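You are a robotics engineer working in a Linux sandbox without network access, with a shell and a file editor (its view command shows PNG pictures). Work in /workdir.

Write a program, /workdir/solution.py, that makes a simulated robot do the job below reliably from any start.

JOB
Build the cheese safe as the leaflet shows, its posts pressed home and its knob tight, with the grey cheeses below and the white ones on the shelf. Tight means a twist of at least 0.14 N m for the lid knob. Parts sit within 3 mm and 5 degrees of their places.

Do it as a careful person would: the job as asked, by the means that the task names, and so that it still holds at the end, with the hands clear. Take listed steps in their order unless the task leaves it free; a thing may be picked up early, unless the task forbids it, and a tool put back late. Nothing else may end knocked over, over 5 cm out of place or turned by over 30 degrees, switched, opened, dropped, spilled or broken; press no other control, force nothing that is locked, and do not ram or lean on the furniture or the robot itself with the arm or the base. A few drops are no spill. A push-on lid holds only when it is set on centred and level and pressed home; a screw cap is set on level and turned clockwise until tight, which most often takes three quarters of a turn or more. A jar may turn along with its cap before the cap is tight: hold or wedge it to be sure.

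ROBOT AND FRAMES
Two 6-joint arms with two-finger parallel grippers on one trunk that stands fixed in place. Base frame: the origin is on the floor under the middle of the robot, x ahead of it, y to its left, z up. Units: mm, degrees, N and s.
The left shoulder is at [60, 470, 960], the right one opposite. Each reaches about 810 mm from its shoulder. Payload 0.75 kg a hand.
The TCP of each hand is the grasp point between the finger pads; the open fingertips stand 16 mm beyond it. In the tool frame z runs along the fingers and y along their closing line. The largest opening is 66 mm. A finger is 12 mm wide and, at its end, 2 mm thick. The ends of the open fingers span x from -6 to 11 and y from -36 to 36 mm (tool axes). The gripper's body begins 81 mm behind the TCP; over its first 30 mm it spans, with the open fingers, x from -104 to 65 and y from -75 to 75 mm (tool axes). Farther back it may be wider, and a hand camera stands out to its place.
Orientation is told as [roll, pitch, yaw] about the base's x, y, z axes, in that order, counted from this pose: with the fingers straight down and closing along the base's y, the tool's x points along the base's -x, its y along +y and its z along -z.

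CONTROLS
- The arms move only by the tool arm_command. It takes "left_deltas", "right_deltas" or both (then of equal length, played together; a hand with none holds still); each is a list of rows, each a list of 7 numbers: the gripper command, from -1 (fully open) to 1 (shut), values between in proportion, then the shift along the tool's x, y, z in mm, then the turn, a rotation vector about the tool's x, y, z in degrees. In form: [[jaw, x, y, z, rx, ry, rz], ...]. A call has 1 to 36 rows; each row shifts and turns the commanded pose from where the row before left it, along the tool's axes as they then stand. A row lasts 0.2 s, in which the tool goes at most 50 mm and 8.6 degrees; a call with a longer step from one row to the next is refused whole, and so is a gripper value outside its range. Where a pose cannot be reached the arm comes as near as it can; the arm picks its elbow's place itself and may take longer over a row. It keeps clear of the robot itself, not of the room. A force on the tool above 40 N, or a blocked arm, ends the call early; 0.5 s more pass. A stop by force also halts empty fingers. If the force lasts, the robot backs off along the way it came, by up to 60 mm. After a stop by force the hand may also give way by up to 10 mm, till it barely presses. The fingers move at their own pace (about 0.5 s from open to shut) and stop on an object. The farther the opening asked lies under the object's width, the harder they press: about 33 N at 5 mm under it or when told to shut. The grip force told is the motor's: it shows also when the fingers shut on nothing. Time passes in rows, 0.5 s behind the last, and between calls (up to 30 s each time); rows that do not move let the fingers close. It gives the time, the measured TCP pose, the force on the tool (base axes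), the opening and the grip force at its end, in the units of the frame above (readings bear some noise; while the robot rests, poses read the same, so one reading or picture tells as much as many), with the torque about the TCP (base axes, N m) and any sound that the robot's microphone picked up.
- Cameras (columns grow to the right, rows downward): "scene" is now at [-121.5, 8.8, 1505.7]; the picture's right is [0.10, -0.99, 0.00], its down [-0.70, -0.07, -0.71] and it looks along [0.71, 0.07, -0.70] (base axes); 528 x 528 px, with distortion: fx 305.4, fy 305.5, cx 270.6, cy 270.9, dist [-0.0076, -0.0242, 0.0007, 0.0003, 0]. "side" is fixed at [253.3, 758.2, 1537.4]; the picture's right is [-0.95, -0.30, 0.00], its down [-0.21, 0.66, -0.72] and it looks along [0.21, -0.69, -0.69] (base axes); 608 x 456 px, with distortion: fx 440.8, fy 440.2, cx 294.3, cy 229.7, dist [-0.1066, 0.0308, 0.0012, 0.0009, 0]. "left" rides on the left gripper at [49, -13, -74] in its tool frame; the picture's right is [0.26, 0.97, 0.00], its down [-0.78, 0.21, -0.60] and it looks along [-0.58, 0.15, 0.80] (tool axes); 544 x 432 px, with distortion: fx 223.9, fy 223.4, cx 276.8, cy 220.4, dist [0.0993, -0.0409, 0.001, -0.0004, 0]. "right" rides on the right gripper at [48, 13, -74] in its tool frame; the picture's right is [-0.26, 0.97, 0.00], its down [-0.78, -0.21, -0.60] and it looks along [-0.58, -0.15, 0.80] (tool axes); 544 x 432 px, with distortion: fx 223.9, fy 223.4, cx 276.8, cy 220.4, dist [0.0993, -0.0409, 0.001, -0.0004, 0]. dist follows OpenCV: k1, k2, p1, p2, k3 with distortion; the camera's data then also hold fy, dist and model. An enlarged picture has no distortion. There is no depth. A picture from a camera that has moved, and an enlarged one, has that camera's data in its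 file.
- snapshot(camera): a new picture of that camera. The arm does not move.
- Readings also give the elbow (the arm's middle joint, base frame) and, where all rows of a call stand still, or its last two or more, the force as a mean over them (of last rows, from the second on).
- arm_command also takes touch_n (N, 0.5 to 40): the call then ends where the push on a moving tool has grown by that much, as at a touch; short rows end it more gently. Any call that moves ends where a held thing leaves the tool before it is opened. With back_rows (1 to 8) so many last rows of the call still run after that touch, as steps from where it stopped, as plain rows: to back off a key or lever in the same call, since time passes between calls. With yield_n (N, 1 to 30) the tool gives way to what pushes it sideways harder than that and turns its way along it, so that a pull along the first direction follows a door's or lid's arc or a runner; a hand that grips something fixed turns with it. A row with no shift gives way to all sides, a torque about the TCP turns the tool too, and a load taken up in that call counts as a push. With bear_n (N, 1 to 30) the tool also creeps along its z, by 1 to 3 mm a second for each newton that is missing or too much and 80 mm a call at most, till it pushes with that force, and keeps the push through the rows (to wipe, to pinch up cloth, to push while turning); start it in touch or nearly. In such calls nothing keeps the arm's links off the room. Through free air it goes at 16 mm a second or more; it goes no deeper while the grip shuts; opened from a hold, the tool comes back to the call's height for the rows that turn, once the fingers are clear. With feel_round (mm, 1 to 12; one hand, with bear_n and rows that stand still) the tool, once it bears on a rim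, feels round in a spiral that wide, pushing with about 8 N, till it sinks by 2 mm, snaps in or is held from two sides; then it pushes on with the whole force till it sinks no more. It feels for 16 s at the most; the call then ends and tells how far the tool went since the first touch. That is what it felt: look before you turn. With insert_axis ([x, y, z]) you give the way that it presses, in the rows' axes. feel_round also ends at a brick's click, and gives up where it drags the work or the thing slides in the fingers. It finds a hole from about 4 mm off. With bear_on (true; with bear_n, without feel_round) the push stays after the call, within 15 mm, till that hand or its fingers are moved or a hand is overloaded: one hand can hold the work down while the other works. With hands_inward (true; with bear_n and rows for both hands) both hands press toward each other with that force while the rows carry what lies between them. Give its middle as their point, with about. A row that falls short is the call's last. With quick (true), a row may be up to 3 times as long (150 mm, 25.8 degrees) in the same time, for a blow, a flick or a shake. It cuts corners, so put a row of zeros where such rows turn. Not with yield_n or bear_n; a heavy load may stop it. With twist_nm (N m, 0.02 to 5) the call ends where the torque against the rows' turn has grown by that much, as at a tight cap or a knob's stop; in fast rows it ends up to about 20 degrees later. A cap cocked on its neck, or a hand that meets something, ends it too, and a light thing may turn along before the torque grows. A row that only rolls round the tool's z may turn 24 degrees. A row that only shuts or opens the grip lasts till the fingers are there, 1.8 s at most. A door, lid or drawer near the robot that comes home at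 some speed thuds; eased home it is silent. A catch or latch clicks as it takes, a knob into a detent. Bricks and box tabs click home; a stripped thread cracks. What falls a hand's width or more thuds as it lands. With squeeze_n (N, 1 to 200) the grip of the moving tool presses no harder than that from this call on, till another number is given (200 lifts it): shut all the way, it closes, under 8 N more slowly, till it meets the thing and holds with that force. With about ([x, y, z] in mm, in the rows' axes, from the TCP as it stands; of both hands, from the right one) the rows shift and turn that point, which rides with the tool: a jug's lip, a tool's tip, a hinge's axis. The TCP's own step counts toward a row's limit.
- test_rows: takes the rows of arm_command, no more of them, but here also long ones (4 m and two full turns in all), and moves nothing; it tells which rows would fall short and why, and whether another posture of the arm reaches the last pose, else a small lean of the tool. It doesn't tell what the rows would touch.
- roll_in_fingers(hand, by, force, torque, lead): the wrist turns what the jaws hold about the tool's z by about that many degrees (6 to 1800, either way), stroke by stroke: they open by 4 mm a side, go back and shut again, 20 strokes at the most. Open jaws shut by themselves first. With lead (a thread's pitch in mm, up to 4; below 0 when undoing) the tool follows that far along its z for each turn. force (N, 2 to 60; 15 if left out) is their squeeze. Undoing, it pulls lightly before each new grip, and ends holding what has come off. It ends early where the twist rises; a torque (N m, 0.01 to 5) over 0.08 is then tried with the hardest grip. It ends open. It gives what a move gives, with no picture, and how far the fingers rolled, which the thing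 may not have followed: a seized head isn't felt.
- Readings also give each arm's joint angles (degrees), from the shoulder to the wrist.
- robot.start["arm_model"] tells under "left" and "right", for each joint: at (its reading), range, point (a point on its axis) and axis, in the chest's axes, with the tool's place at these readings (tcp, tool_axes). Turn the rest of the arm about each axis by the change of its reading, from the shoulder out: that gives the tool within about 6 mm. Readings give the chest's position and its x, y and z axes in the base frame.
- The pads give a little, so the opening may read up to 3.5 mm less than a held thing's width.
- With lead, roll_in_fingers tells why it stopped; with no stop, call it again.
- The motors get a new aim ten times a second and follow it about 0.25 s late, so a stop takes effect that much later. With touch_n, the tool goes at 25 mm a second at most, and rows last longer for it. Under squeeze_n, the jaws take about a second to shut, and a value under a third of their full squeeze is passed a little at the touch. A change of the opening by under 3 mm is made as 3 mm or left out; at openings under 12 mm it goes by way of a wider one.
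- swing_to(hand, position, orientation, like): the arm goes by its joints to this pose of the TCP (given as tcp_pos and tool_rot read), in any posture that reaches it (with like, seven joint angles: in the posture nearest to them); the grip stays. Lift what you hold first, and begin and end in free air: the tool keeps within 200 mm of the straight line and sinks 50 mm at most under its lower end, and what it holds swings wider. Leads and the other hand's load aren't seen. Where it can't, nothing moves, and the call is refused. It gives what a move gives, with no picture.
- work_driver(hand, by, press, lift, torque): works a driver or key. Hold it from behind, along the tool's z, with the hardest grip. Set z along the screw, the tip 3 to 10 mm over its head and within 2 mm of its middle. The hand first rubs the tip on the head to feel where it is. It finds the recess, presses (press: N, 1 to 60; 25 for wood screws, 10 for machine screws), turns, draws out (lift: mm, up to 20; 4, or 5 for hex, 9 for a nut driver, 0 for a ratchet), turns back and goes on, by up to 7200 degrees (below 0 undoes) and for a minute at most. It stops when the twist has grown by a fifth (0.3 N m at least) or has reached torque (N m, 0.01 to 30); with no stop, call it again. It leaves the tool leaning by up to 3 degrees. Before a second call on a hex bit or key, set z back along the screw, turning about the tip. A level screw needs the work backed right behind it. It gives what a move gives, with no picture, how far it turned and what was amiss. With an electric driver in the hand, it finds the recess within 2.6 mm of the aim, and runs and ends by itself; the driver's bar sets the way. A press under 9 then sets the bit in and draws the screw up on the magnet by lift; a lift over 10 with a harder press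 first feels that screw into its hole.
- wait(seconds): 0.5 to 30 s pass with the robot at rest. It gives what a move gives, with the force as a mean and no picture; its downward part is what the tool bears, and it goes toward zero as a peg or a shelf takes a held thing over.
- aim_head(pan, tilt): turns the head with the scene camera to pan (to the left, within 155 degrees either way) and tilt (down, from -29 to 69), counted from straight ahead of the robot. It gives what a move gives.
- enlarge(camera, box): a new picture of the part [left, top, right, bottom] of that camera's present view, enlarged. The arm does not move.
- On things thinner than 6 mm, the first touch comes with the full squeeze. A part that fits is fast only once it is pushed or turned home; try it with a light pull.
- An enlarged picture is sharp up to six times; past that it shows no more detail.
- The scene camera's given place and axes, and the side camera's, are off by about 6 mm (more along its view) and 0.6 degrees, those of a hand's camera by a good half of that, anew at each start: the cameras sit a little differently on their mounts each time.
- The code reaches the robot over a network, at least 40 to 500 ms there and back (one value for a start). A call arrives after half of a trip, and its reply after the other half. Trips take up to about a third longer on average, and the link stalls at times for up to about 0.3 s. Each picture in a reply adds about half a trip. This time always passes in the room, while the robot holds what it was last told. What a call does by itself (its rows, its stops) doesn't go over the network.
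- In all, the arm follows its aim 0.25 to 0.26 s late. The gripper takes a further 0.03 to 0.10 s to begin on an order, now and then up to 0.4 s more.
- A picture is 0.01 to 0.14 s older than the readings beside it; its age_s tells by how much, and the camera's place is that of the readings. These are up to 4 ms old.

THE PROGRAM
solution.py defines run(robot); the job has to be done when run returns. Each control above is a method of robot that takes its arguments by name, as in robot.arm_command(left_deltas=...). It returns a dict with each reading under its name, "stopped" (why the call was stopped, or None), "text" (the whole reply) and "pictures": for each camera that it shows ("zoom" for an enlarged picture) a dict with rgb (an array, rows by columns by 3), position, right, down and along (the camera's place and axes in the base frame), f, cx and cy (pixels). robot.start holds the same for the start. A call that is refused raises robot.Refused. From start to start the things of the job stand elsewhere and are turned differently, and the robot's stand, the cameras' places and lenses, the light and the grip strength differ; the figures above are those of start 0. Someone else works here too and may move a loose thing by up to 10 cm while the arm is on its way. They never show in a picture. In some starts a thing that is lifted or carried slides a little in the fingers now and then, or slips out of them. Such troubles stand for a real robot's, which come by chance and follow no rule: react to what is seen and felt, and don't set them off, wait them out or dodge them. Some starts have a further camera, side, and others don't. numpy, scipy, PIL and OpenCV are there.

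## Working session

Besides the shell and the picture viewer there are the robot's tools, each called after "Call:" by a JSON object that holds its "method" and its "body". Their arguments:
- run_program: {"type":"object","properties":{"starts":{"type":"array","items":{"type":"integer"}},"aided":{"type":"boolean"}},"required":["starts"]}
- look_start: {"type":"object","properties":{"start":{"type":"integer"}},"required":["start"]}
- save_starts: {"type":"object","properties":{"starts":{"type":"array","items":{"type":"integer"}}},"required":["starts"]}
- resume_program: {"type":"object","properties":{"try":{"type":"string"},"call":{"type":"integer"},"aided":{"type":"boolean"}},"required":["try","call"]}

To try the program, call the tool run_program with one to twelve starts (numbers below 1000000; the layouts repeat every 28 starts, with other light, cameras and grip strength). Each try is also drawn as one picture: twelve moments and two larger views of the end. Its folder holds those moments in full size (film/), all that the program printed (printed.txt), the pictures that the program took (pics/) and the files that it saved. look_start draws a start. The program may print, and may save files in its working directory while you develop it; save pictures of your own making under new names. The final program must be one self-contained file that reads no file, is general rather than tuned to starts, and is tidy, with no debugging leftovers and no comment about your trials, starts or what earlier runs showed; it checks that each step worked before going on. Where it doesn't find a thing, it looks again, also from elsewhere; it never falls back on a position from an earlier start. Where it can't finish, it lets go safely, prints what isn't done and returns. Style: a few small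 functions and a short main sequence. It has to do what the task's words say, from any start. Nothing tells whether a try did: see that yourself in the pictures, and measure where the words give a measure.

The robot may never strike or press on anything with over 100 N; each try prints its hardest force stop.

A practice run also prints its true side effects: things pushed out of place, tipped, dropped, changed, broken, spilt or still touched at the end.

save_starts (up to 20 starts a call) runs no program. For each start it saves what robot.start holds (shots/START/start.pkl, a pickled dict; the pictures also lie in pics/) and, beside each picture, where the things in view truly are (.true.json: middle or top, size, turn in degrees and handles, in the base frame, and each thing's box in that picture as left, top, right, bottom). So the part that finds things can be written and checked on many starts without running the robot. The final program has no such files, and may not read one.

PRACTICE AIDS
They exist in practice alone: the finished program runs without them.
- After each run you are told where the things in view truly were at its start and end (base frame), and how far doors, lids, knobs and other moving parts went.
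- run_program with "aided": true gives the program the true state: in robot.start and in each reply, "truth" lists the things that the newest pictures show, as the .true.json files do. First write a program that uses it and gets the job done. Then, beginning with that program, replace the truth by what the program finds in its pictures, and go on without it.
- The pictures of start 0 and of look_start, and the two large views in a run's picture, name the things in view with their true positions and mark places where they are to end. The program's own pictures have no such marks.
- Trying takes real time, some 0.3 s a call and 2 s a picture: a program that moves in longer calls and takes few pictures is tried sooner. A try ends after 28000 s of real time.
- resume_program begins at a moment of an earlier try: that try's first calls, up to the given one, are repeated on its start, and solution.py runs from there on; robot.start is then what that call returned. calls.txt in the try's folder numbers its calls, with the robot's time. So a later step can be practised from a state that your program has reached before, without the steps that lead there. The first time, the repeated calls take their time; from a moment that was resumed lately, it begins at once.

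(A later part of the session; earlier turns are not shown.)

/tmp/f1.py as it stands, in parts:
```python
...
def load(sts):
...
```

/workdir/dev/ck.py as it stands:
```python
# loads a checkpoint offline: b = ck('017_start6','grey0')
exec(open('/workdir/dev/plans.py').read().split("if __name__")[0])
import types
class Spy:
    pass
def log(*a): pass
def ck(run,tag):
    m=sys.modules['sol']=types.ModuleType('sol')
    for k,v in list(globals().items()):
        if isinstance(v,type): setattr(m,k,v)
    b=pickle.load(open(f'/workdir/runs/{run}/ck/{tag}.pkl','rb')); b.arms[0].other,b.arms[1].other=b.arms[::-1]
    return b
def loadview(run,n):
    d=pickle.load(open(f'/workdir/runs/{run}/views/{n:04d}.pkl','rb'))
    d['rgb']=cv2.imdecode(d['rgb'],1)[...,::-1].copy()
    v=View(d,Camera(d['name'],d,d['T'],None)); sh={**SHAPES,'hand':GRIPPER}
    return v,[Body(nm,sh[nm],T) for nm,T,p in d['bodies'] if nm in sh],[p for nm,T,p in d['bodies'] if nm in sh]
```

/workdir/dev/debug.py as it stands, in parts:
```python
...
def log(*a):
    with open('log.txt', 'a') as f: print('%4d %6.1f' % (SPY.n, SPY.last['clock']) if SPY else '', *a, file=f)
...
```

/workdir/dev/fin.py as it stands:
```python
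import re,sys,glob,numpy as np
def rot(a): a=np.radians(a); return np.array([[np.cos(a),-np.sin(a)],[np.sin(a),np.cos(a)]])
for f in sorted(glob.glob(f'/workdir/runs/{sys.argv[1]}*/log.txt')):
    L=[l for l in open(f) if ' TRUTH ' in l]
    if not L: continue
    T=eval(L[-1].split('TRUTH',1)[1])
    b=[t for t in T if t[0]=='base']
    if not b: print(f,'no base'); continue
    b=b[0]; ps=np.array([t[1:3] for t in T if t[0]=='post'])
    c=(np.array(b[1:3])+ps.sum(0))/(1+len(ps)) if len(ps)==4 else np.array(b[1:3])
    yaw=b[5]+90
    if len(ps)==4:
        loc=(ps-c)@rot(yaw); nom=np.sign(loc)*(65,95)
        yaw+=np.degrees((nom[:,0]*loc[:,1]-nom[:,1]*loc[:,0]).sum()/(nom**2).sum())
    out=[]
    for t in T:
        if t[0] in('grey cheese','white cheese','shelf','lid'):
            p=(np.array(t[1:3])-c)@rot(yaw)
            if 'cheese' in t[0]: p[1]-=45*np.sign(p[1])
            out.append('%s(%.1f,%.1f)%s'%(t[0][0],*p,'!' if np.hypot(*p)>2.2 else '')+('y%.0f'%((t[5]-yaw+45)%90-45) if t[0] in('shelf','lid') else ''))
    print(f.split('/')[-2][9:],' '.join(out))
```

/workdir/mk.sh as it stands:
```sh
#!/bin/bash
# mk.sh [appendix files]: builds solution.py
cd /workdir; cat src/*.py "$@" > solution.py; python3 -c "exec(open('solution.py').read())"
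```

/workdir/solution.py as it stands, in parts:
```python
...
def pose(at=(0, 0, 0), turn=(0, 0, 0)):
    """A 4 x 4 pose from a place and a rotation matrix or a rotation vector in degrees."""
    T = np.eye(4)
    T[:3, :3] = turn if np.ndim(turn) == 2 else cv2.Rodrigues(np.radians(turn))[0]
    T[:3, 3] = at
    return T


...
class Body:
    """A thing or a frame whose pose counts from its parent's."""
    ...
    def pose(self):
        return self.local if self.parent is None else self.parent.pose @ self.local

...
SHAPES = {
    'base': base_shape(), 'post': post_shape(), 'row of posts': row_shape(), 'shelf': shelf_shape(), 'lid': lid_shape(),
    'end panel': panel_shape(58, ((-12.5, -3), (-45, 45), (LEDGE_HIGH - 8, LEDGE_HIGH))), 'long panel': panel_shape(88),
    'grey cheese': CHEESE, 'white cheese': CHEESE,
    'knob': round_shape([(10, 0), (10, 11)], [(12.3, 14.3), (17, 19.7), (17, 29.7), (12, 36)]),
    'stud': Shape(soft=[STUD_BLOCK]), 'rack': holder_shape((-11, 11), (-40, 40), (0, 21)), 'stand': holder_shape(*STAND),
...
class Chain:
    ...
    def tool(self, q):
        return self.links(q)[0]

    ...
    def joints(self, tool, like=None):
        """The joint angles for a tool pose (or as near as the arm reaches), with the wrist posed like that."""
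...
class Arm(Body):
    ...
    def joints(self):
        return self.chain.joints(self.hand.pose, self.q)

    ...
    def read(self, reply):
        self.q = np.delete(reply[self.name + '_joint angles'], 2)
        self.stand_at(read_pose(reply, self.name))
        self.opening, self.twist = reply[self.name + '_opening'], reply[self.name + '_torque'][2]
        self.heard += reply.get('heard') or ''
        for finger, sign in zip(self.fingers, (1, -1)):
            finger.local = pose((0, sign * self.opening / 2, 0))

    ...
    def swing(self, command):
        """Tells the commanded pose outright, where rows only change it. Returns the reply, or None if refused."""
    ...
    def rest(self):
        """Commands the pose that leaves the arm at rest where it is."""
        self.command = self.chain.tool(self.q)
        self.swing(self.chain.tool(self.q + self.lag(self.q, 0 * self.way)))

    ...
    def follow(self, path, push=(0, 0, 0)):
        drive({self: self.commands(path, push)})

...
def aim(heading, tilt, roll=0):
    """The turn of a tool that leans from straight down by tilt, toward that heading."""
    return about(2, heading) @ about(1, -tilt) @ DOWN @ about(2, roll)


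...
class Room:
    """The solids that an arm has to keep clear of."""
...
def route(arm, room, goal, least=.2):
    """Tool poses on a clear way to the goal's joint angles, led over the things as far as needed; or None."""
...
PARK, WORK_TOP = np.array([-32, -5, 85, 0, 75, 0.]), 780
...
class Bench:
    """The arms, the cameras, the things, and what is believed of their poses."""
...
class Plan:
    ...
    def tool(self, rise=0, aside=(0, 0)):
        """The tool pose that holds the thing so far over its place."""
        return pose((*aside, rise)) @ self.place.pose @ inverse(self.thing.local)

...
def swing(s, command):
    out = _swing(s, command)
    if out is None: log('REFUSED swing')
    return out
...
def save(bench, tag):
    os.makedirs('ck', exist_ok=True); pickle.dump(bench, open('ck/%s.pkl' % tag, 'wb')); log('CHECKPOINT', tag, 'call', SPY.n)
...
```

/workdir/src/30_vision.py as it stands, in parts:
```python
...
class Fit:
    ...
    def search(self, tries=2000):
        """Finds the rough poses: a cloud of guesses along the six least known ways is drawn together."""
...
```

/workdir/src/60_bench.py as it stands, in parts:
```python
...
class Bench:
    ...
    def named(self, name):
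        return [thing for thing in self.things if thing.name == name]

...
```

```bash
cd /workdir && for s in 140 141 145 146 147 151 152 158 159 162; do echo "== $s"; grep -A1 -E "LEFT (shelf|white|grey|lid)" runs/032_start$s/log.txt | grep -v '^--' | paste - - | sed -E 's/ +/ /g; s/ [0-9.]+ LEFT//; s/cheese//; s/sits True/ok/; s/\t.*TRUE in base/ T/; s/tilt.*believed/B/; s/\| base.*//' | cut -c1-110; done
```

```text
== 140
 461 grey  [ 1.07 -1.03 -0.1 -0. 0. 0.01] ok T [ 1.3 -45.4 16. ] B [ 1.2 -45.8 15.9] 
 507 grey  [ 0.56 -0.25 -0.04 -0. 0. -0.13] ok T [ 1.7 45.1 16. ] B [ 0.6 44.7 16. ] 
 864 shelf [-0.49 0.26 -0.6 0.02 -0.1 0.17] ok T [ 0. 0. 89.] B [ 0.3 0.5 89. ] 
 904 white  [ 1.21 -0.03 0. 0. 0. 0.09] ok T [ 1.1 -44.3 89. ] B [ 1.5 -44.1 88.6] 
 969 white  [-0.14 0.83 0.03 -0. 0. 0.07] ok T [-1.1 45.3 89. ] B [-0. 46.1 88.8] 
== 141
 416 grey  [-0.82 -1.32 -0.09 -0. 0. 0.4 ] ok T [ -0.4 -46. 16. ] B [ -0.6 -46.4 15.9] 
 472 grey  [-1.08 1.18 -0.02 0. 0. -0.07] ok T [ 0.5 44. 16. ] B [ 0.1 43.4 16. ] 
 742 shelf [-1.29 1.14 -0.85 0.01 0.21 -0.09] ok T [-1. -1. 89.] B [-1.1 -1.2 88.8] 
 813 white  [-0.45 0.28 0.05 0. -0. 0.31] ok T [ -1.4 -45.1 89. ] B [ -1.6 -46.1 88.5] 
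 875 white  [-0.59 0.01 0.06 0. 0. 0.12] ok T [-1.5 44. 89. ] B [-1.7 43.8 88.6] 
1221 lid [0.07 0. 2.39 0.49 2.21 0.27] ok T [ -2.1 1.9 135. ] B [ 0.7 -0.1 141.4] 
== 145
 360 grey  [ 1.41 -0.35 -0.06 0. 0. -0.05] ok T [ 1.8 -45.6 16. ] B [ 1.4 -45.3 15.9] 
 406 grey  [-0.3 0.33 -0.05 0. 0. -0.02] ok T [ 0.2 45.1 16. ] B [-0.4 44.8 15.9] 
 678 shelf [-0.59 0.46 -0.85 -0.15 0.1 -0.46] ok T [ 0. 0. 89.] B [ 0.5 0.6 88.7] 
 727 white  [ 0.99 -0.44 -0.01 -0. 0. 0.21] ok T [ -1.1 -44.9 89. ] B [ -1.1 -44.9 88.7] 
 858 white  [-0.31 -0.79 -0.04 0. -0. 0.17] ok T [ 0.2 45.1 89. ] B [ 0.6 45. 88.4] 
1077 lid [-0.36 -0.48 0.07 -0.11 0.67 0.06] ok T [ 0. 0. 135.] B [ -0.2 -0.4 139.1] 
== 146
 420 grey  [ 0.65 0.25 -0.11 -0. 0. 0.02] ok T [ 0.9 -45.1 16. ] B [ 0.7 -45.2 15.9] 
 492 grey  [ 2.1 2.44 -0.07 -0. 0.01 -0.45] sits False T [-141.1 45.2 -11. ] B [-5.6 62.8 31.9] 
 550 grey  [-0.85 -1.98 -0.13 -0. -0.01 -0.72] sits False T [ 1.7 46.8 16. ] B [ 2.1 45.6 15.9] 
 816 shelf [-0.62 -0.18 -0.89 0.01 0.31 0.22] ok T [ 0. 0. 89.] B [ 0.2 -0.5 88.7] 
 867 white  [ 1.47 -0.63 0.03 0. 0. -0.37] ok T [ 1.9 -44.9 89. ] B [ 1.6 -45.6 88.7] 
 920 white  [-0.09 -1.24 -0.02 -0. -0. 0.07] ok T [-140.2 41.3 -11. ] B [-4.7 59. 32. ] 
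 976 white  [ 0.78 -0.47 -0.07 0. -0. -0.63] ok T [ 0. 45.4 89. ] B [ 0.1 43.9 88.4] 
1211 lid [ 0.43 1.44 -0.7 0.1 0.7 0.08] ok T [ 0.5 2.2 135. ] B [ 0.6 1.4 138.3] 
== 147
 459 grey  [ 1.26 -1.01 -0.04 -0. 0. -0.03] ok T [ -0.9 -46.6 16. ] B [ -1. -46.3 16. ] 
 520 grey  [-1.82 -1.36 -0.09 0. 0. 0.08] sits False T [-125.2 27.6 -11. ] B [-3.3 -2.2 31.9] 
 574 grey  [ 0.42 0.09 -0.09 0. -0. -0.26] ok T [-0.4 45.9 16. ] B [-0.1 45.4 15.9] 
 852 shelf [ 1.87 1.6 -1.11 0.12 -0.06 -0.05] sits False T [ 0.7 -1.2 89. ] B [ 1.6 -1.8 88.5] 
 927 shelf [ 1.25 0.42 -0.85 0.04 0.11 0.29] ok T [-0.3 -1. 89. ] B [ 0.4 -1.3 88.7] 
 988 white  [ 1.14 -2.17 -0.01 0. 0. -0. ] sits False T [ 1.1 -47.1 89. ] B [ 1.7 -47.9 88.7] 
1057 white  [ 0.6 0.27 -0.03 0. 0. 0.04] ok T [ 0.6 -44.9 89. ] B [ 0.8 -45.4 88.7] 
1118 white  [-0.69 0.78 0.08 -0. -0. -0.21] ok T [-0.6 44.9 89. ] B [ 1. 45. 88.5] 
1390 lid [-0.08 0.2 -0.33 -0.17 0.6 -0.12] ok T [ -0.7 1.2 135. ] B [ 0.1 0.2 138.7] 
== 151
 395 grey  [ 0.12 1.18 -0.09 -0. -0. 0.1 ] ok T [ 0.6 -45.1 16. ] B [ 0.8 -45.9 15.9] 
 437 grey  [-0.32 -0.06 -0.05 0. 0. -0.18] ok T [ 0.3 44.9 16. ] B [-0. 44.7 15.9] 
 712 shelf [ 0.47 -0.63 -1.01 -0.21 0. 0.13] ok T [-1.2 -0.7 89. ] B [-0.6 -0.5 88.6] 
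 775 white  [ 0.68 0.94 0.04 -0. -0. -0. ] ok T [ -0.4 -46.1 89. ] B [ 0.4 -46. 88.4] 
 819 white  [0.34 0.45 0.04 0. 0. 0.35] ok T [-1. 44.4 89. ] B [-0.5 44.3 88.5] 
1115 lid [ 2.31 1.48 0.87 -0.35 1.81 0.37] sits False T [ 1.4 1.7 135. ] B [ 2.8 1.6 139.9] 
1182 lid [-0.16 0.69 0.1 -0.15 1.07 -0.15] ok T [ -1.9 0.4 135. ] B [ 0.2 0.7 139.1] 
== 152
 403 grey  [-0.43 1.09 -0.15 -0. 0.01 0.21] ok T [ -0.6 -44.2 16. ] B [ -0.4 -43.9 15.9] 
 451 grey  [-0.39 -1.06 -0.04 0. 0. -0.01] ok T [ 0.7 45.2 16. ] B [ 1.1 44.6 16. ] 
 714 shelf [ 0.41 0.01 -0.71 0.03 -0.2 0.29] ok T [-1.1 -0.9 89. ] B [-0. -0.3 88.9] 
 769 white  [ 1.76 -0.05 0.02 0. 0. -0.5 ] ok T [ 0.5 -45.4 89. ] B [ 1.6 -45.7 88.9] 
 822 white  [ 0.04 -1.69 0.01 0. -0. 0.06] ok T [ 0.3 43.3 89. ] B [ 0.4 43.2 88.6] 
1065 lid [ 3.26 -0.79 -0.69 -0.46 2.14 0.02] sits False T [ -1. 0.1 135. ] B [ 3.9 -0.6 138.3] 
1123 lid [ 2.35 0.05 -0.16 0.05 1.61 1.05] sits False T [ 1. -0.1 135. ] B [ 2.8 0. 138.8] 
1193 lid [ 0.32 -1.03 -0.84 -0.04 0.57 0.21] ok T [ -0.1 -1. 135. ] B [ 0.5 -1. 138.2] 
== 158
 491 grey  [-0.38 -0.61 -0.08 -0. 0. 0.11] ok T [ -0.4 -45. 16. ] B [ -0.3 -45.7 15.9] 
 538 grey  [ 0.32 0.88 -0.04 0. 0. -0.17] ok T [-0.6 45. 16. ] B [-0.8 44.5 16. ] 
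 830 shelf [-1.13 -0.6 -0.86 0.11 0.18 0.27] ok T [ 1. 0. 89.] B [ 0.6 -1.1 88.7] 
 895 white  [ 0.36 -3.04 0.05 0. -0. 0.02] sits False T [ 3.6 -46.9 89. ] B [ 3.3 -48. 88.4] 
 965 white  [ 0.67 -2.03 0.09 0. 0. -0. ] sits False T [ 2.6 -45.9 89. ] B [ 2.8 -47. 88.6] 
1048 white  [ 1.73 -1.7 0.06 0. 0. 0.02] sits False T [ 2.5 43.1 89. ] B [ 2.6 43. 88.5] 
1112 white  [ 0.92 -0.94 0.04 0. 0. 0.04] ok T [ 1.5 44.1 89. ] B [ 1.5 43.4 88.5] 
1410 lid [ 0.28 1.61 -0.9 -1.32 3.04 -0.2 ] sits False T [-22.9 -32.8 141. ] B [-20.8 -33. 146.1] 
1507 lid [ 0.35 -0.91 0.94 0.29 1.59 1.08] ok T [ -1. -1. 135.] B [ 0.8 -1. 139.9] 
== 159
 369 grey  [ 0.44 -0.2 -0.1 -0. 0. -0.11] ok T [ -0.4 -45. 16. ] B [ 0.5 -45.1 15.9] 
 412 grey  [ 0.97 0.63 -0.04 0. 0. 0.19] ok T [-1.6 45. 16. ] B [-1. 45.5 16. ] 
 689 shelf [-0.08 0.02 -0.75 0.05 0.22 0.25] ok T [-1. -0. 89.] B [-0. 0. 88.9] 
 733 white  [-0.81 -0.11 0.04 -0. 0. 0.05] ok T [ 0.5 -44. 89. ] B [ 1.1 -44.3 88.4] 
 795 white  [-0.09 2.01 0.06 -0. 0. -0.04] sits False T [-1.6 46. 89. ] B [-0.7 47. 88.4] 
 851 white  [-0.25 -0.08 0.04 -0. 0. 0.09] ok T [-1.5 44. 89. ] B [-0.5 44.8 88.5] 
1063 lid [ 1.45 -1.24 0.04 -0.07 -0.28 0.14] ok T [ -2. 0.9 135. ] B [ -1.4 1.2 139. ] 
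== 162
 457 grey  [-0.28 1.53 -0.12 -0. 0. -0.15] ok T [ 1.2 -44.3 16. ] B [ 1. -43.8 15.9] 
 545 grey  [ 0.59 -1.4 -0.05 0. 0. 0.31] ok T [-128. 41.6 -11. ] B [-2.5 59.8 31.9] 
 602 grey  [-0.1 -1.03 -0.12 -0. -0.01 -0.28] ok T [ 0.7 45.5 16. ] B [ 0.9 45.6 15.9] 
 999 shelf [ 0.64 0.88 -0.57 0.16 -0.2 -0.08] ok T [ 1. 0.1 89. ] B [ 0.8 -0.6 89. ] 
1048 white  [-0.1 -2.06 -0.02 0. 0. 0.11] sits False T [-122.8 -17.1 -11. ] B [-2.3 -1.1 32. ] 
1104 white  [-0.24 -1.52 -0.03 0. -0. 0.08] ok T [ 1.4 -44.2 89. ] B [ 1.7 -44.2 88.6] 
1174 white  [ 0.2 -1.52 -0. 0. 0. -0.02] ok T [-130.1 42.5 -11. ] B [-2.6 59.4 32. ] 
1247 white  [ 1.79 -2.34 -0.12 -0. -0. 0.46] sits False T [ 2.2 47.6 89. ] B [ 1.9 47.1 88.6] 
1307 white  [-0.69 -0.66 -0.11 -0. -0. -0.21] ok T [ 1.5 45.5 89. ] B [ 1.2 44.3 88.6] 
1628 lid [ 0.48 1.22 -0.43 -0.29 0.5 -0.06] ok T [ -0.2 2. 135. ] B [ 0.6 1.3 138.6] 
```

```bash
cd /workdir && cat > dev/rel.py <<'EOF'
import re,sys,glob,numpy as np
pat=sys.argv[2]
for f in sorted(glob.glob(f'/workdir/runs/{sys.argv[1]}*/log.txt')):
    seq=[];name=None
    for l in open(f):
        if ' PLAN ' in l: name=l.split('PLAN ')[1]; seq=[]
        m=re.search(r'REL (\S+) \((.*?)\) \[(.*)\]',l)
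        if m: v=np.array(m[3].split(),float); seq.append('%s%.1f/%.1f'%('L' if m[1]=='None' else '' if m[1]=='True' else 'X',np.hypot(*v[:2]),v[2]))
        m=re.search(r'LEFT (.*?) \[(.*)\]',l)
        if m and re.search(pat,name) and 'final' in name:
            v=np.array(m[2].split(),float); print(f.split('/')[-2][9:],name.split(' cost')[0][:-6],re.search(r'tilt \d+',name)[0],re.search(r'spare .* slide',name)[0][:-6],' '.join(seq),'=> %.1f'%np.hypot(*v[:2]))
EOF
python3 dev/rel.py 032 'white|grey' | cut -c1-150
```

```text
140 grey cheese left tilt 36 spare 246 49 L1.3/5.2 1.5/-0.1 => 1.5
140 grey cheese left tilt 12 spare 116 52 L0.5/4.8 1.1/-0.8 => 0.6
140 white cheese left tilt 52 spare 214 88 L0.8/3.3 1.5/-0.1 => 1.2
140 white cheese left tilt 12 spare 164 36 L1.2/2.7 2.1/-0.3 2.2/0.0 1.3/-0.1 => 0.8
141 grey cheese left tilt 36 spare 259 57 L1.1/4.0 1.4/0.2 => 1.6
141 grey cheese left tilt 28 spare 164 28 L1.0/4.6 1.8/-0.4 1.2/-0.6 => 1.6
141 white cheese left tilt 20 spare 211 33 L1.1/4.6 0.8/0.5 => 0.5
141 white cheese left tilt 12 spare 176 27 L1.5/3.1 1.8/0.8 0.4/0.5 => 0.6
145 grey cheese left tilt 36 spare 235 35 L1.0/3.0 1.3/-0.1 => 1.5
145 grey cheese left tilt 12 spare 139 28 L0.5/2.2 0.3/-0.4 => 0.4
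145 white cheese left tilt 44 spare 162 52 L1.0/4.4 0.6/0.5 => 1.1
145 white cheese right tilt 47 spare 167 15 L0.8/3.7 0.6/3.2 => 0.8
146 grey cheese left tilt 52 spare 283 56 L0.5/3.8 0.8/-0.2 => 0.7
146 grey cheese right tilt 36 spare 95 32 L1.0/4.0 2.3/5.5 2.2/5.7 2.2/5.9 => 2.2
146 white cheese left tilt 52 spare 214 16 L1.0/5.0 2.6/5.9 1.6/1.7 => 1.6
146 white cheese right tilt 36 spare 109 33 L0.2/4.8 2.2/3.3 1.5/1.3 => 0.9
147 grey cheese left tilt 44 spare 282 30 L0.5/4.8 2.3/-0.4 1.7/-0.3 1.5/0.4 => 1.6
147 grey cheese right tilt 44 spare 110 27 L0.9/3.1 1.6/0.4 0.7/-0.0 => 0.4
147 white cheese left tilt 52 spare 215 49 L1.4/3.2 2.2/2.4 2.1/0.1 2.4/0.1 => 2.5
147 white cheese left tilt 52 spare 48 51 L1.0/3.8 1.8/-0.4 1.7/-0.8 0.8/-0.7 => 0.7
147 white cheese left tilt 20 spare 135 29 L1.1/6.7 2.0/1.7 2.1/0.8 1.1/1.0 => 1.0
151 grey cheese left tilt 36 spare 231 37 L1.2/5.9 1.1/-0.2 => 1.2
151 grey cheese left tilt 12 spare 131 31 L0.2/2.7 0.3/-0.4 => 0.3
151 white cheese left tilt 52 spare 266 74 L1.4/5.2 2.2/1.8 1.1/0.4 => 1.2
151 white cheese left tilt 12 spare 153 23 L1.1/7.4 1.2/0.8 => 0.6
152 grey cheese left tilt 36 spare 239 49 L1.5/1.9 1.5/-0.2 => 1.2
152 grey cheese left tilt 12 spare 111 50 L0.9/4.3 1.2/-0.2 => 1.1
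152 white cheese left tilt 52 spare 209 86 L1.2/7.5 2.8/0.5 1.9/0.1 1.7/-0.1 => 1.8
152 white cheese left tilt 12 spare 205 34 L1.4/5.0 1.4/4.7 => 1.7
158 grey cheese left tilt 36 spare 261 57 L1.5/2.4 1.7/-0.1 0.8/-0.2 => 0.7
158 grey cheese left tilt 28 spare 166 28 L0.5/4.9 0.8/-0.7 => 0.9
158 white cheese left tilt 20 spare 204 31 L1.6/2.9 2.5/-0.0 2.1/0.1 3.0/0.4 => 3.1
158 white cheese left tilt 52 spare 90 93 L0.8/3.4 2.1/-0.6 2.2/-0.4 2.0/-0.2 => 2.1
158 white cheese left tilt 12 spare 162 25 L0.4/3.4 2.1/0.4 3.1/2.3 2.6/1.0 => 2.4
158 white cheese left tilt 12 spare 39 41 L0.8/3.8 2.4/0.5 1.4/1.1 => 1.3
159 grey cheese left tilt 36 spare 262 59 L0.2/4.5 0.4/0.1 => 0.5
159 grey cheese left tilt 36 spare 212 26 L0.8/3.0 1.0/-0.7 => 1.2
159 white cheese left tilt 20 spare 232 34 L0.4/4.1 1.0/0.5 => 0.8
159 white cheese left tilt 12 spare 176 28 L1.1/4.6 2.5/1.3 1.7/1.3 1.9/1.1 => 2.0
159 white cheese left tilt 12 spare 44 43 L1.3/3.5 1.8/0.4 2.0/0.3 0.1/0.5 => 0.3
162 grey cheese left tilt 52 spare 237 25 L1.4/3.8 2.1/3.3 1.7/2.5 1.6/-0.5 => 1.6
162 grey cheese right tilt 36 spare 128 46 L1.2/3.5 1.4/0.8 => 1.0
162 white cheese right tilt 12 spare 101 28 L1.2/4.4 1.9/0.5 1.7/0.7 1.5/1.6 => 1.5
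162 white cheese right tilt 36 spare 124 52 L1.1/3.0 2.9/0.0 1.9/-1.5 2.1/-1.9 => 2.9
162 white cheese right tilt 36 spare 49 52 L1.2/2.4 3.0/-1.1 4.4/0.1 1.8/-1.2 => 1.0
```

```bash
cd /workdir && python3 dev/rel.py 032 'long|end p' | cut -c1-210
```

```text
140 end panel left tilt 30 spare 59 114 L2.6/135.0 1.2/123.0 1.0/109.7 0.3/79.8 0.3/39.3 0.4/2.7 => 1.0
140 end panel right tilt 55 spare 40 61 L13.1/145.1 L0.9/136.8 0.7/121.7 0.8/106.5 0.6/77.0 1.1/43.1 1.1/10.8 => 0.3
141 end panel left tilt 30 spare 62 131 L1.3/132.8 0.9/125.0 0.4/108.2 0.3/81.4 0.5/41.1 0.9/0.4 => 0.3
141 end panel right tilt 65 spare 39 54 L0.3/137.0 1.2/117.5 0.9/109.3 0.5/76.0 0.4/36.5 0.8/16.8 => 0.5
141 long panel left tilt 65 spare 17 43 L1.1/136.2 1.2/124.9 0.7/108.4 0.5/81.7 1.1/41.8 0.7/31.1 => 0.6
141 long panel right tilt 61 spare 11 64 L1.3/136.3 0.8/118.6 0.8/110.3 0.7/77.5 0.6/36.4 0.6/16.6 => 0.0
145 end panel left tilt 40 spare 51 105 L1.3/134.1 0.6/121.9 1.3/112.0 0.9/82.7 0.5/42.8 0.6/1.3 => 0.3
145 end panel right tilt 40 spare 49 71 L1.8/134.7 0.3/121.6 0.4/108.7 0.4/78.7 1.1/41.7 0.9/1.8 => 0.5
145 long panel left tilt 60 spare 19 57 L0.7/135.3 1.4/121.3 1.6/107.3 0.5/78.7 1.2/38.2 1.1/8.7 => 0.7
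145 long panel right tilt 55 spare 21 58 L1.3/134.4 0.9/123.8 0.9/111.3 0.5/78.9 0.1/37.0 3.7/0.5 => 0.1
146 end panel left tilt 40 spare 45 69 L0.5/131.8 0.8/126.4 0.5/108.8 1.2/77.5 0.6/41.3 0.6/0.6 => 0.7
146 end panel right tilt 40 spare 57 99 L1.1/135.0 0.6/123.5 0.5/111.0 0.5/81.1 1.1/43.0 0.3/0.2 => 0.0
146 long panel right tilt 60 spare 20 60 L1.0/136.5 0.8/124.3 0.4/107.9 0.5/80.6 0.5/42.7 0.9/11.8 => 0.2
146 long panel left tilt 60 spare 18 56 L1.0/125.6 0.7/125.0 0.9/111.2 0.2/79.6 0.5/40.4 0.9/10.3 => 0.6
147 end panel left tilt 40 spare 40 79 L1.6/135.2 0.2/120.1 1.2/111.1 0.8/78.1 0.6/39.0 1.2/-0.2 => 0.4
147 end panel right tilt 50 spare 53 86 L0.9/134.4 1.6/124.1 1.1/111.9 1.1/82.1 0.6/41.8 1.2/10.7 => 0.5
147 long panel left tilt 61 spare 17 51 L2.0/138.6 1.2/119.7 1.3/111.2 0.9/77.3 0.5/41.2 1.0/20.4 => 0.2
147 long panel right tilt 65 spare 21 47 L0.5/133.5 0.4/122.9 0.3/109.0 0.6/79.9 0.4/39.2 0.3/29.2 => 0.3
151 end panel left tilt 30 spare 46 89 L0.9/134.3 1.1/124.2 0.2/108.8 0.3/80.8 0.3/39.7 0.1/0.1 => 0.4
151 end panel right tilt 50 spare 51 88 L1.7/135.3 0.8/121.2 0.7/111.0 0.3/81.6 0.5/37.7 0.6/12.8 => 0.3
151 long panel left tilt 60 spare 19 58 L0.6/136.5 0.9/118.7 0.5/112.2 0.7/77.9 0.7/38.7 0.2/7.7 => 0.8
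151 long panel right tilt 60 spare 16 57 L0.4/134.7 1.7/123.0 1.1/111.8 1.3/80.5 1.2/42.7 1.8/22.2 => 0.8
152 end panel left tilt 30 spare 51 111 L1.0/136.5 0.8/119.3 1.3/111.8 0.4/81.5 0.2/40.0 0.4/0.4 => 0.2
152 end panel right tilt 50 spare 41 61 L0.8/135.2 1.3/119.3 1.2/112.8 0.5/81.6 0.7/41.0 1.2/10.6 => 0.7
152 long panel left tilt 60 spare 17 56 L0.8/137.3 1.1/126.3 0.3/102.6 0.4/79.0 0.7/35.6 1.1/12.9 => 0.5
152 long panel right tilt 60 spare 18 59 L1.0/134.2 0.8/119.5 1.3/112.7 0.7/82.7 0.4/43.2 1.0/23.2 => 0.4
158 end panel left tilt 30 spare 60 131 L0.3/132.8 0.4/120.1 1.1/110.4 0.2/81.0 0.3/41.2 0.9/0.6 => 0.6
158 end panel right tilt 65 spare 37 54 L0.4/133.0 0.1/123.9 0.2/112.3 0.7/77.8 0.5/33.8 0.7/18.1 => 0.6
158 long panel left tilt 65 spare 15 42 L0.4/133.6 0.6/121.1 0.5/111.4 0.5/81.7 0.4/39.9 0.8/23.4 => 0.2
158 long panel right tilt 61 spare 10 73 L1.5/134.3 0.3/121.0 0.4/108.8 0.3/82.2 0.5/40.6 0.8/32.6 => 0.8
159 end panel left tilt 30 spare 63 132 L0.4/133.4 0.7/120.0 0.9/110.5 0.6/79.9 1.0/41.0 0.6/1.0 => 0.6
159 end panel right tilt 65 spare 43 53 L1.4/132.9 1.0/119.6 1.1/109.2 0.9/77.7 0.8/37.9 0.7/16.6 => 0.3
159 long panel left tilt 70 spare 16 45 L0.8/134.3 1.4/125.9 1.2/111.0 0.4/81.7 0.9/42.5 0.7/31.5 => 0.2
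159 long panel right tilt 61 spare 12 64 L1.3/134.6 0.2/121.6 0.5/111.5 1.0/81.3 1.0/43.1 0.6/20.6 => 0.7
162 end panel left tilt 50 spare 41 68 L1.0/133.7 1.0/118.2 1.1/110.0 0.8/80.3 0.7/42.8 1.4/11.4 => 0.5
162 end panel right tilt 30 spare 51 107 L0.7/132.7 2.1/126.4 X5.3/128.6 L1.9/131.3 1.5/124.2 0.7/113.3 0.8/83.3 1.3/39.1 0.6/3.3 => 0.2
162 long panel right tilt 60 spare 18 55 L0.6/135.1 0.9/119.0 0.6/111.0 0.5/79.3 0.8/37.8 0.1/14.7 => 0.3
162 long panel left tilt 60 spare 15 60 L0.5/133.4 0.1/118.4 0.7/111.0 0.7/83.0 1.0/42.7 0.8/21.6 => 0.8
```

```bash
cd /workdir && cat > dev/ident.py <<'EOF'
def run(robot):
    import pickle
    bench = Bench(robot); rng = np.random.default_rng(1); data = []
    below = Room([Body('table', SHAPES['table'], pose((0, 0, 940)))])
    for arm in bench.arms:
        arm.rest(); arm.follow(route(arm, below, PARK, least=-1))
    arm = bench.arms[0]
    for tag, T in enumerate([pose((588, 110, 1084), aim(-84, 60, 180)), pose((525, 100, 990), aim(-60, 45, 180))]):
        arm.follow(route(arm, below, arm.chain.joints(T), least=-1))
        q0 = arm.chain.joints(arm.command, arm.q); d = np.zeros(6)
        for k in range(110):
            if k < 70: d = np.clip(d + rng.normal(size=6) * (.3, .8, .7, .3, .2, .2), -2.5, 2.5)
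            else: d = np.array([0, 1, -1, 0, 0, 0]) * (2 - abs((k - 70) * .2 - 4))
            r = arm.swing(arm.chain.tool(q0 + d))
            row = [tag, r['clock'], *(q0 + d), *arm.q, *np.delete(r['left_joint angles'], 2)]
            if k % 3 == 0:
                r = robot.wait(seconds=2); arm.read(r)
            data.append(row + [*arm.q])
    np.save('ident.npy', np.array(data))
EOF
./mk.sh dev/ident.py && tail -3 solution.py
```

```text
                r = robot.wait(seconds=2); arm.read(r)
            data.append(row + [*arm.q])
    np.save('ident.npy', np.array(data))
```

Call:
{"method": "run_program", "body": {"starts": [140,112]}}

```text
start 140: the program ran to its end; ended at 455 s after 303 calls; force stops 0; side effects: none; picture: runs/033_start140/film.png
truly, at the start (base frame, mm): cheese safe base middle [560.0, 80.0, 805.0], turned -90.0 degrees; end panel middle [596.0, 300.0, 848.0], turned -90.0 degrees; long panel middle [665.0, 330.0, 848.0], turned -90.0 degrees; end panel middle [596.0, -140.0, 848.0], turned -90.0 degrees; long panel middle [665.0, -170.0, 848.0], turned -90.0 degrees; slatted shelf middle [475.0, 445.0, 805.0], turned 0.0 degrees; grey goat cheese middle [538.0, 254.0, 800.0], turned -178.0 degrees; grey goat cheese middle [422.0, 335.0, 800.0], turned -90.0 degrees; white goat cheese middle [414.0, 222.0, 800.0], turned 175.0 degrees; white goat cheese middle [510.0, 335.0, 800.0], turned -90.0 degrees; cheese safe lid middle [454.0, -175.0, 797.0], turned -95.0 degrees; corner post middle [405.0, 170.0, 857.0], turned 180.0 degrees; corner post middle [405.0, 110.0, 857.0], turned 180.0 degrees; corner post middle [405.0, 50.0, 857.0], turned 180.0 degrees; corner post middle [405.0, -10.0,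 857.0], turned 180.0 degrees; lid knob middle [597.0, -270.0, 802.0], turned 153.0 degrees
truly, at the end (base frame, mm): cheese safe base middle [560.0, 80.0, 805.0], turned -90.0 degrees; end panel middle [596.0, 300.0, 848.0], turned -90.0 degrees; long panel middle [665.0, 330.0, 848.0], turned -90.0 degrees; end panel middle [596.0, -140.0, 848.0], turned -90.0 degrees; long panel middle [665.0, -170.0, 848.0], turned -90.0 degrees; slatted shelf middle [475.0, 445.0, 805.0], turned 0.0 degrees; grey goat cheese middle [538.0, 254.0, 800.0], turned -178.0 degrees; grey goat cheese middle [422.0, 335.0, 800.0], turned -90.0 degrees; white goat cheese middle [414.0, 222.0, 800.0], turned 175.0 degrees; white goat cheese middle [510.0, 335.0, 800.0], turned -90.0 degrees; cheese safe lid middle [454.0, -175.0, 797.0], turned -95.0 degrees; corner post middle [405.0, 170.0, 857.0], turned 180.0 degrees; corner post middle [405.0, 110.0, 857.0], turned 180.0 degrees; corner post middle [405.0, 50.0, 857.0], turned 180.0 degrees; corner post middle [405.0, -10.0, 857.0], turned 180.0 degrees; lid knob middle [597.0, -270.0, 802.0], turned 153.0 degrees

start 112: the program ran to its end; ended at 437 s after 303 calls; force stops 0; side effects: none; picture: runs/033_start112/film.png
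truly, at the start (base frame, mm): cheese safe base middle [560.0, 80.0, 805.0], turned -90.0 degrees; end panel middle [596.0, 300.0, 848.0], turned -90.0 degrees; long panel middle [665.0, 330.0, 848.0], turned -90.0 degrees; end panel middle [596.0, -140.0, 848.0], turned -90.0 degrees; long panel middle [665.0, -170.0, 848.0], turned -90.0 degrees; slatted shelf middle [475.0, 445.0, 805.0], turned 0.0 degrees; grey goat cheese middle [538.0, 254.0, 800.0], turned -178.0 degrees; grey goat cheese middle [422.0, 335.0, 800.0], turned -90.0 degrees; white goat cheese middle [414.0, 222.0, 800.0], turned 175.0 degrees; white goat cheese middle [510.0, 335.0, 800.0], turned -90.0 degrees; cheese safe lid middle [454.0, -175.0, 797.0], turned -95.0 degrees; corner post middle [405.0, 170.0, 857.0], turned 180.0 degrees; corner post middle [405.0, 110.0, 857.0], turned 180.0 degrees; corner post middle [405.0, 50.0, 857.0], turned 180.0 degrees; corner post middle [405.0, -10.0, 857.0], turned 180.0 degrees; lid knob middle [597.0, -270.0, 802.0], turned 153.0 degrees
truly, at the end (base frame, mm): cheese safe base middle [560.0, 80.0, 805.0], turned -90.0 degrees; end panel middle [596.0, 300.0, 848.0], turned -90.0 degrees; long panel middle [665.0, 330.0, 848.0], turned -90.0 degrees; end panel middle [596.0, -140.0, 848.0], turned -90.0 degrees; long panel middle [665.0, -170.0, 848.0], turned -90.0 degrees; slatted shelf middle [475.0, 445.0, 805.0], turned 0.0 degrees; grey goat cheese middle [538.0, 254.0, 800.0], turned -178.0 degrees; grey goat cheese middle [422.0, 335.0, 800.0], turned -90.0 degrees; white goat cheese middle [414.0, 222.0, 800.0], turned 175.0 degrees; white goat cheese middle [510.0, 335.0, 800.0], turned -90.0 degrees; cheese safe lid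 middle [454.0, -175.0, 797.0], turned -95.0 degrees; corner post middle [405.0, 170.0, 857.0], turned 180.0 degrees; corner post middle [405.0, 110.0, 857.0], turned 180.0 degrees; corner post middle [405.0, 50.0, 857.0], turned 180.0 degrees; corner post middle [405.0, -10.0, 857.0], turned 180.0 degrees; lid knob middle [597.0, -270.0, 802.0], turned 153.0 degrees
```

```bash
cd /workdir && ./mk.sh && cat > /tmp/id.py <<'EOF'
import numpy as np, sys
sys.path.insert(0,'dev')
np.set_printoptions(precision=2,suppress=True,linewidth=200)
for s in (140,):
    D=np.load(f'runs/033_start{s}/ident.npy')
    for r in D[D[:,0]==0][list(range(0,36))+list(range(70,110))]:
        c,q,j,w=r[2:8],r[8:14],r[14:20],r[20:26]
        print('%.1f'%r[1],'cmd',c[1:3],'q',q[1:3],'q-c',(q-c)[:5],'wait',(w-q)[1:3])
EOF
python3 /tmp/id.py
```

```text
33.9 cmd [42.4  38.62] q [42.58 39.38] q-c [-0.21  0.18  0.76 -0.36 -0.17] wait [0.17 0.04]
37.6 cmd [42.87 38.87] q [43.16 39.42] q-c [-0.02  0.29  0.55 -0.45 -0.14] wait [0. 0.]
38.6 cmd [42.74 38.53] q [43.59 39.12] q-c [ 0.18  0.86  0.59 -0.53  0.44] wait [0. 0.]
39.5 cmd [42.53 38.54] q [43.79 38.45] q-c [ 0.23  1.26 -0.09 -0.57  0.74] wait [ 0.02 -0.04]
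43.3 cmd [41.02 38.42] q [43.51 38.72] q-c [ 0.06  2.49  0.3  -0.43  0.2 ] wait [0. 0.]
44.2 cmd [40.13 38.15] q [42.36 38.42] q-c [-0.22  2.23  0.27 -0.71  0.2 ] wait [0. 0.]
45.2 cmd [39.25 38.27] q [41.36 38.76] q-c [-0.03  2.12  0.49 -0.38 -0.07] wait [-0.06 -0.13]
48.9 cmd [39.25 38.2 ] q [41.32 38.59] q-c [ 0.03  2.07  0.39 -0.48 -0.  ] wait [0. 0.]
49.9 cmd [39.96 38.43] q [41.44 38.43] q-c [-0.18  1.48  0.01 -0.22  0.18] wait [0. 0.]
50.9 cmd [39.25 39.07] q [41.28 39.4 ] q-c [-0.32  2.04  0.33 -0.27  0.19] wait [-0.09  0.1 ]
54.6 cmd [39.46 38.38] q [41.37 39.14] q-c [-0.3   1.91  0.76  0.02 -0.03] wait [0. 0.]
55.6 cmd [40.07 37.22] q [41.12 38.7 ] q-c [-0.26  1.05  1.48 -0.13 -0.27] wait [0. 0.]
56.5 cmd [40.67 37.4 ] q [41.42 38.07] q-c [ 0.    0.75  0.67 -0.42  0.38] wait [ 0.16 -0.33]
60.2 cmd [40.32 37.94] q [41.7  38.65] q-c [ 0.01  1.39  0.7  -0.32 -0.2 ] wait [0. 0.]
61.2 cmd [40.86 37.5 ] q [41.61 38.27] q-c [-0.25  0.75  0.78 -0.39  0.07] wait [0. 0.]
62.2 cmd [41.07 37.43] q [41.55 38.36] q-c [-0.22  0.48  0.93 -0.33 -0.26] wait [0.01 0.08]
65.9 cmd [41.09 36.43] q [41.71 37.69] q-c [-0.14  0.62  1.26 -0.32  0.01] wait [0. 0.]
66.9 cmd [41.63 37.29] q [41.86 37.97] q-c [-0.09  0.23  0.68 -0.37 -0.1 ] wait [0. 0.]
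67.8 cmd [41.54 36.8 ] q [42.25 37.77] q-c [-0.24  0.71  0.96 -0.5   0.15] wait [ 0.03 -0.11]
71.5 cmd [41.55 36.3 ] q [42.47 36.62] q-c [-0.2   0.92  0.32 -0.59  0.45] wait [0. 0.]
72.5 cmd [40.33 35.88] q [42.3  36.77] q-c [-0.17  1.97  0.88 -0.45 -0.15] wait [0. 0.]
73.5 cmd [40.8  35.88] q [42.21 36.85] q-c [ 0.21  1.41  0.96 -0.3  -0.08] wait [ 0.08 -0.26]
77.2 cmd [41.02 35.88] q [42.21 36.77] q-c [0.14 1.19 0.88 0.01 0.03] wait [0. 0.]
78.2 cmd [40.12 35.88] q [42.11 36.6 ] q-c [ 0.14  1.98  0.72 -0.64  0.19] wait [0. 0.]
79.1 cmd [39.79 35.88] q [41.95 36.38] q-c [-0.02  2.16  0.5  -0.75  0.25] wait [-0.14  0.2 ]
82.9 cmd [39.31 35.88] q [41.33 36.29] q-c [-0.26  2.01  0.4  -0.51  0.08] wait [0. 0.]
83.9 cmd [39.44 35.88] q [41.38 36.43] q-c [ 0.11  1.93  0.55 -0.38 -0.05] wait [0. 0.]
84.9 cmd [39.63 36.37] q [41.19 36.79] q-c [ 0.27  1.56  0.41 -0.56  0.13] wait [-0.13  0.16]
88.6 cmd [39.53 36.32] q [41.16 36.82] q-c [ 0.27  1.64  0.5  -0.53  0.31] wait [0. 0.]
89.6 cmd [40.19 35.92] q [41.18 36.65] q-c [ 0.17  0.99  0.73 -0.22 -0.05] wait [0. 0.]
90.5 cmd [40.32 35.88] q [41.24 36.59] q-c [ 0.03  0.92  0.7  -0.71  0.17] wait [ 0.01 -0.07]
94.2 cmd [40.39 35.88] q [41.28 36.56] q-c [ 0.25  0.89  0.68 -0.54 -0.02] wait [0. 0.]
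95.3 cmd [39.25 35.91] q [41.27 36.58] q-c [-0.03  2.03  0.67 -0.15 -0.19] wait [0. 0.]
96.2 cmd [39.25 37.19] q [41.   38.09] q-c [-0.22  1.76  0.89 -0.23 -0.18] wait [-0.07  0.35]
100.0 cmd [39.25 36.31] q [40.84 37.95] q-c [ 0.04  1.59  1.65 -0.57 -0.12] wait [0. 0.]
100.9 cmd [39.25 36.14] q [40.8  37.29] q-c [-0.1   1.56  1.15 -0.22  0.21] wait [0. 0.]
168.1 cmd [39.75 40.38] q [41.68 40.96] q-c [-0.07  1.94  0.58 -0.02 -0.17] wait [0. 0.]
169.1 cmd [39.95 40.18] q [41.7  40.99] q-c [-0.04  1.76  0.8  -0.19 -0.11] wait [0. 0.]
170.0 cmd [40.15 39.98] q [41.67 41.02] q-c [-0.04  1.53  1.04 -0.19 -0.12] wait [ 0.01 -0.11]
173.7 cmd [40.35 39.78] q [41.65 40.76] q-c [-0.05  1.3   0.98 -0.21 -0.08] wait [0. 0.]
174.7 cmd [40.55 39.58] q [41.54 40.89] q-c [-0.04  1.    1.3  -0.25 -0.2 ] wait [0. 0.]
175.7 cmd [40.75 39.38] q [41.56 40.73] q-c [-0.01  0.81  1.35 -0.3  -0.15] wait [-0.   -0.04]
179.4 cmd [40.95 39.18] q [41.65 40.5 ] q-c [-0.04  0.71  1.31 -0.25 -0.11] wait [0. 0.]
180.3 cmd [41.15 38.98] q [41.72 40.34] q-c [-0.04  0.57  1.35 -0.28 -0.07] wait [0. 0.]
181.4 cmd [41.35 38.78] q [41.77 40.21] q-c [-0.03  0.42  1.42 -0.25 -0.19] wait [ 0.03 -0.09]
185.1 cmd [41.55 38.58] q [42.13 39.57] q-c [-0.02  0.58  0.98 -0.31  0.01] wait [0. 0.]
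186.1 cmd [41.75 38.38] q [42.19 39.81] q-c [-0.01  0.44  1.43 -0.26 -0.24] wait [0. 0.]
187.0 cmd [41.95 38.18] q [42.44 39.4 ] q-c [-0.02  0.5   1.22 -0.21 -0.2 ] wait [ 0.11 -0.26]
190.7 cmd [42.15 37.98] q [42.6  39.05] q-c [-0.01  0.46  1.07 -0.28 -0.12] wait [0. 0.]
191.7 cmd [42.35 37.78] q [42.76 39.17] q-c [-0.03  0.41  1.38 -0.25 -0.1 ] wait [0. 0.]
192.6 cmd [42.55 37.58] q [42.8  39.28] q-c [ 0.    0.26  1.7  -0.24 -0.28] wait [ 0.09 -0.22]
196.3 cmd [42.75 37.38] q [42.97 39.16] q-c [-0.    0.23  1.78 -0.19 -0.22] wait [0. 0.]
197.3 cmd [42.95 37.18] q [42.96 39.28] q-c [ 0.02  0.02  2.09 -0.2  -0.39] wait [0. 0.]
198.2 cmd [43.15 36.98] q [43.4  38.65] q-c [ 0.    0.25  1.67 -0.3  -0.12] wait [0.04 0.03]
201.9 cmd [43.35 36.78] q [43.54 38.56] q-c [ 0.01  0.2   1.78 -0.29 -0.16] wait [0. 0.]
202.9 cmd [43.55 36.58] q [44.01 37.95] q-c [ 0.01  0.46  1.37 -0.25 -0.15] wait [0. 0.]
203.8 cmd [43.75 36.38] q [44.1  37.79] q-c [ 0.02  0.36  1.41 -0.31 -0.23] wait [ 0.   -0.01]
207.6 cmd [43.55 36.58] q [44.26 37.5 ] q-c [-0.01  0.71  0.92 -0.21 -0.1 ] wait [0. 0.]
208.6 cmd [43.35 36.78] q [44.14 37.74] q-c [ 0.01  0.79  0.96 -0.22 -0.26] wait [0. 0.]
209.7 cmd [43.15 36.98] q [44.13 37.77] q-c [ 0.01  0.99  0.79 -0.21 -0.27] wait [0.   0.01]
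213.4 cmd [42.95 37.18] q [44.2  37.82] q-c [ 0.01  1.26  0.63 -0.27 -0.27] wait [0. 0.]
214.4 cmd [42.75 37.38] q [44.29 37.68] q-c [ 0.    1.54  0.3  -0.24 -0.14] wait [0. 0.]
215.3 cmd [42.55 37.58] q [44.2  38.27] q-c [ 0.01  1.66  0.68 -0.26 -0.27] wait [ 0.06 -0.12]
219.0 cmd [42.35 37.78] q [44.26 38.12] q-c [-0.    1.92  0.33 -0.24 -0.12] wait [0. 0.]
220.0 cmd [42.15 37.98] q [44.21 38.45] q-c [ 0.04  2.06  0.47 -0.35 -0.19] wait [0. 0.]
220.9 cmd [41.95 38.18] q [44.18 38.49] q-c [ 0.05  2.23  0.31 -0.34 -0.19] wait [-0.07  0.08]
224.6 cmd [41.75 38.38] q [43.83 38.91] q-c [ 0.02  2.08  0.52 -0.31 -0.2 ] wait [0. 0.]
225.6 cmd [41.55 38.58] q [43.64 39.03] q-c [ 0.02  2.1   0.45 -0.29 -0.07] wait [0. 0.]
226.5 cmd [41.35 38.78] q [43.56 39.2 ] q-c [ 0.01  2.21  0.41 -0.27 -0.11] wait [-0.15  0.18]
230.3 cmd [41.15 38.98] q [43.03 39.74] q-c [ 0.03  1.89  0.75 -0.3  -0.22] wait [0. 0.]
231.3 cmd [40.95 39.18] q [42.96 39.84] q-c [ 0.03  2.02  0.66 -0.3  -0.25] wait [0. 0.]
232.3 cmd [40.75 39.38] q [42.89 39.7 ] q-c [ 0.02  2.15  0.32 -0.32 -0.04] wait [-0.18  0.29]
236.0 cmd [40.55 39.58] q [42.68 40.01] q-c [ 0.04  2.14  0.42 -0.33 -0.18] wait [0. 0.]
237.0 cmd [40.35 39.78] q [42.4  40.39] q-c [ 0.04  2.06  0.6  -0.39 -0.19] wait [0. 0.]
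238.1 cmd [40.15 39.98] q [42.21 40.45] q-c [ 0.03  2.06  0.47 -0.33 -0.16] wait [-0.11  0.16]
241.8 cmd [39.95 40.18] q [42.19 40.44] q-c [ 0.02  2.24  0.25 -0.3  -0.04] wait [0. 0.]
```

```bash
cd /workdir && cat > /tmp/sh.py <<'EOF'
import sys,glob,pickle,os
sys.path.insert(0,'dev'); 
from ck import *
for s in (141,145,147,151,158,146):
    out=[]
    for k in (10,11,12,14,15,16,17,18):
        b=ck(f'032_start{s}',k); sh=b.named('shelf')[0]
        out.append('%d:(%.1f,%.1f)'%(k,*sh.local[:2,3]))
    print(s,*out)
EOF
python3 /tmp/sh.py 2>&1 | tail -8; ls runs/032_start141/ | tr '\n' ' '; grep -E "TRUE in base" runs/032_start141/log.txt | awk '$1>730 && $1<880' | cut -c1-140
```

```text
141 10:(-1.1,-1.3) 11:(-1.0,-1.0) 12:(-1.1,-1.1) 14:(-1.2,-1.2) 15:(-1.2,-1.2) 16:(-1.1,-1.1) 17:(-1.1,-1.1) 18:(-1.1,-1.1)
145 10:(0.5,0.6) 11:(0.3,0.8) 12:(-0.1,0.6) 14:(-0.3,0.6) 15:(-0.4,0.6) 16:(-0.4,0.6) 17:(-0.4,0.6) 18:(-0.4,0.6)
147 10:(0.4,-1.2) 11:(0.5,-0.9) 12:(0.4,-0.9) 14:(0.4,-0.9) 15:(0.4,-0.9) 16:(0.4,-0.9) 17:(0.4,-0.9) 18:(0.4,-0.9)
151 10:(-0.6,-0.5) 11:(-0.5,-0.4) 12:(-0.8,-0.5) 14:(-0.9,-0.4) 15:(-0.9,-0.4) 16:(-0.9,-0.5) 17:(-0.9,-0.5) 18:(-0.8,-0.5)
158 10:(0.6,-1.1) 11:(0.7,-0.9) 12:(0.7,-1.1) 14:(0.7,-1.1) 15:(0.7,-1.1) 16:(0.7,-1.1) 17:(0.7,-1.1) 18:(0.7,-1.1)
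146 10:(0.2,-0.6) 11:(-0.2,-0.5) 12:(-0.2,-0.6) 14:(-0.2,-0.6) 15:(-0.2,-0.6) 16:(-0.2,-0.6) 17:(-0.2,-0.6) 18:(-0.2,-0.6)
calls.txt ck film film.png log.txt ov pano pics printed.txt solution.py views  733 1165.0    TRUE in base [-2.  -1.1 89. ] tilt 0 yaw 0.0 | believed [-1.  -1.2 88.9] | base [526.0, 105.0, 805.0] -92.0 [527.4 112.2 825.
 737 1168.7    TRUE in base [-1. -1. 89.] tilt 0 yaw 0.0 | believed [-0.9 -1.3 89. ] | base [526.0, 105.0, 805.0] -92.0 [527.5 112.1 825.7]
 742 1174.2    TRUE in base [-1. -1. 89.] tilt 0 yaw 0.0 | believed [-1.1 -1.2 88.8] | base [526.0, 105.0, 805.0] -92.0 [527.4 112.1 825.7]
 803 1270.9    TRUE in base [ -2.4 -45.1  93. ] tilt 1 yaw 44.0 | believed [ -2.1 -46.1  93. ] | base [526.0, 105.0, 805.0] -92.0 [527.6 112
 808 1274.8    TRUE in base [ -2.4 -45.1  89. ] tilt 1 yaw 44.0 | believed [ -1.8 -45.9  88.9] | base [526.0, 105.0, 805.0] -92.0 [527.7 112
 813 1280.4    TRUE in base [ -1.4 -45.1  89. ] tilt 0 yaw 44.0 | believed [ -1.6 -46.1  88.5] | base [526.0, 105.0, 805.0] -92.0 [527.6 112
 860 1360.5    TRUE in base [-2.5 42.9 92. ] tilt 2 yaw 10.0 | believed [-1.8 42.7 91.5] | base [526.0, 105.0, 805.0] -92.0 [527.5 112.3 825
 865 1364.5    TRUE in base [-1.5 42.  90. ] tilt 2 yaw 10.0 | believed [-1.5 42.1 89.3] | base [526.0, 105.0, 805.0] -92.0 [527.4 112.2 825
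 870 1368.4    TRUE in base [-1.5 44.  89. ] tilt 1 yaw 10.0 | believed [-1.5 43.8 89. ] | base [526.0, 105.0, 805.0] -92.0 [527.4 112.3 825
 875 1373.4    TRUE in base [-1.5 44.  89. ] tilt 0 yaw 10.0 | believed [-1.7 43.8 88.6] | base [526.0, 105.0, 805.0] -92.0 [527.4 112.2 825
```

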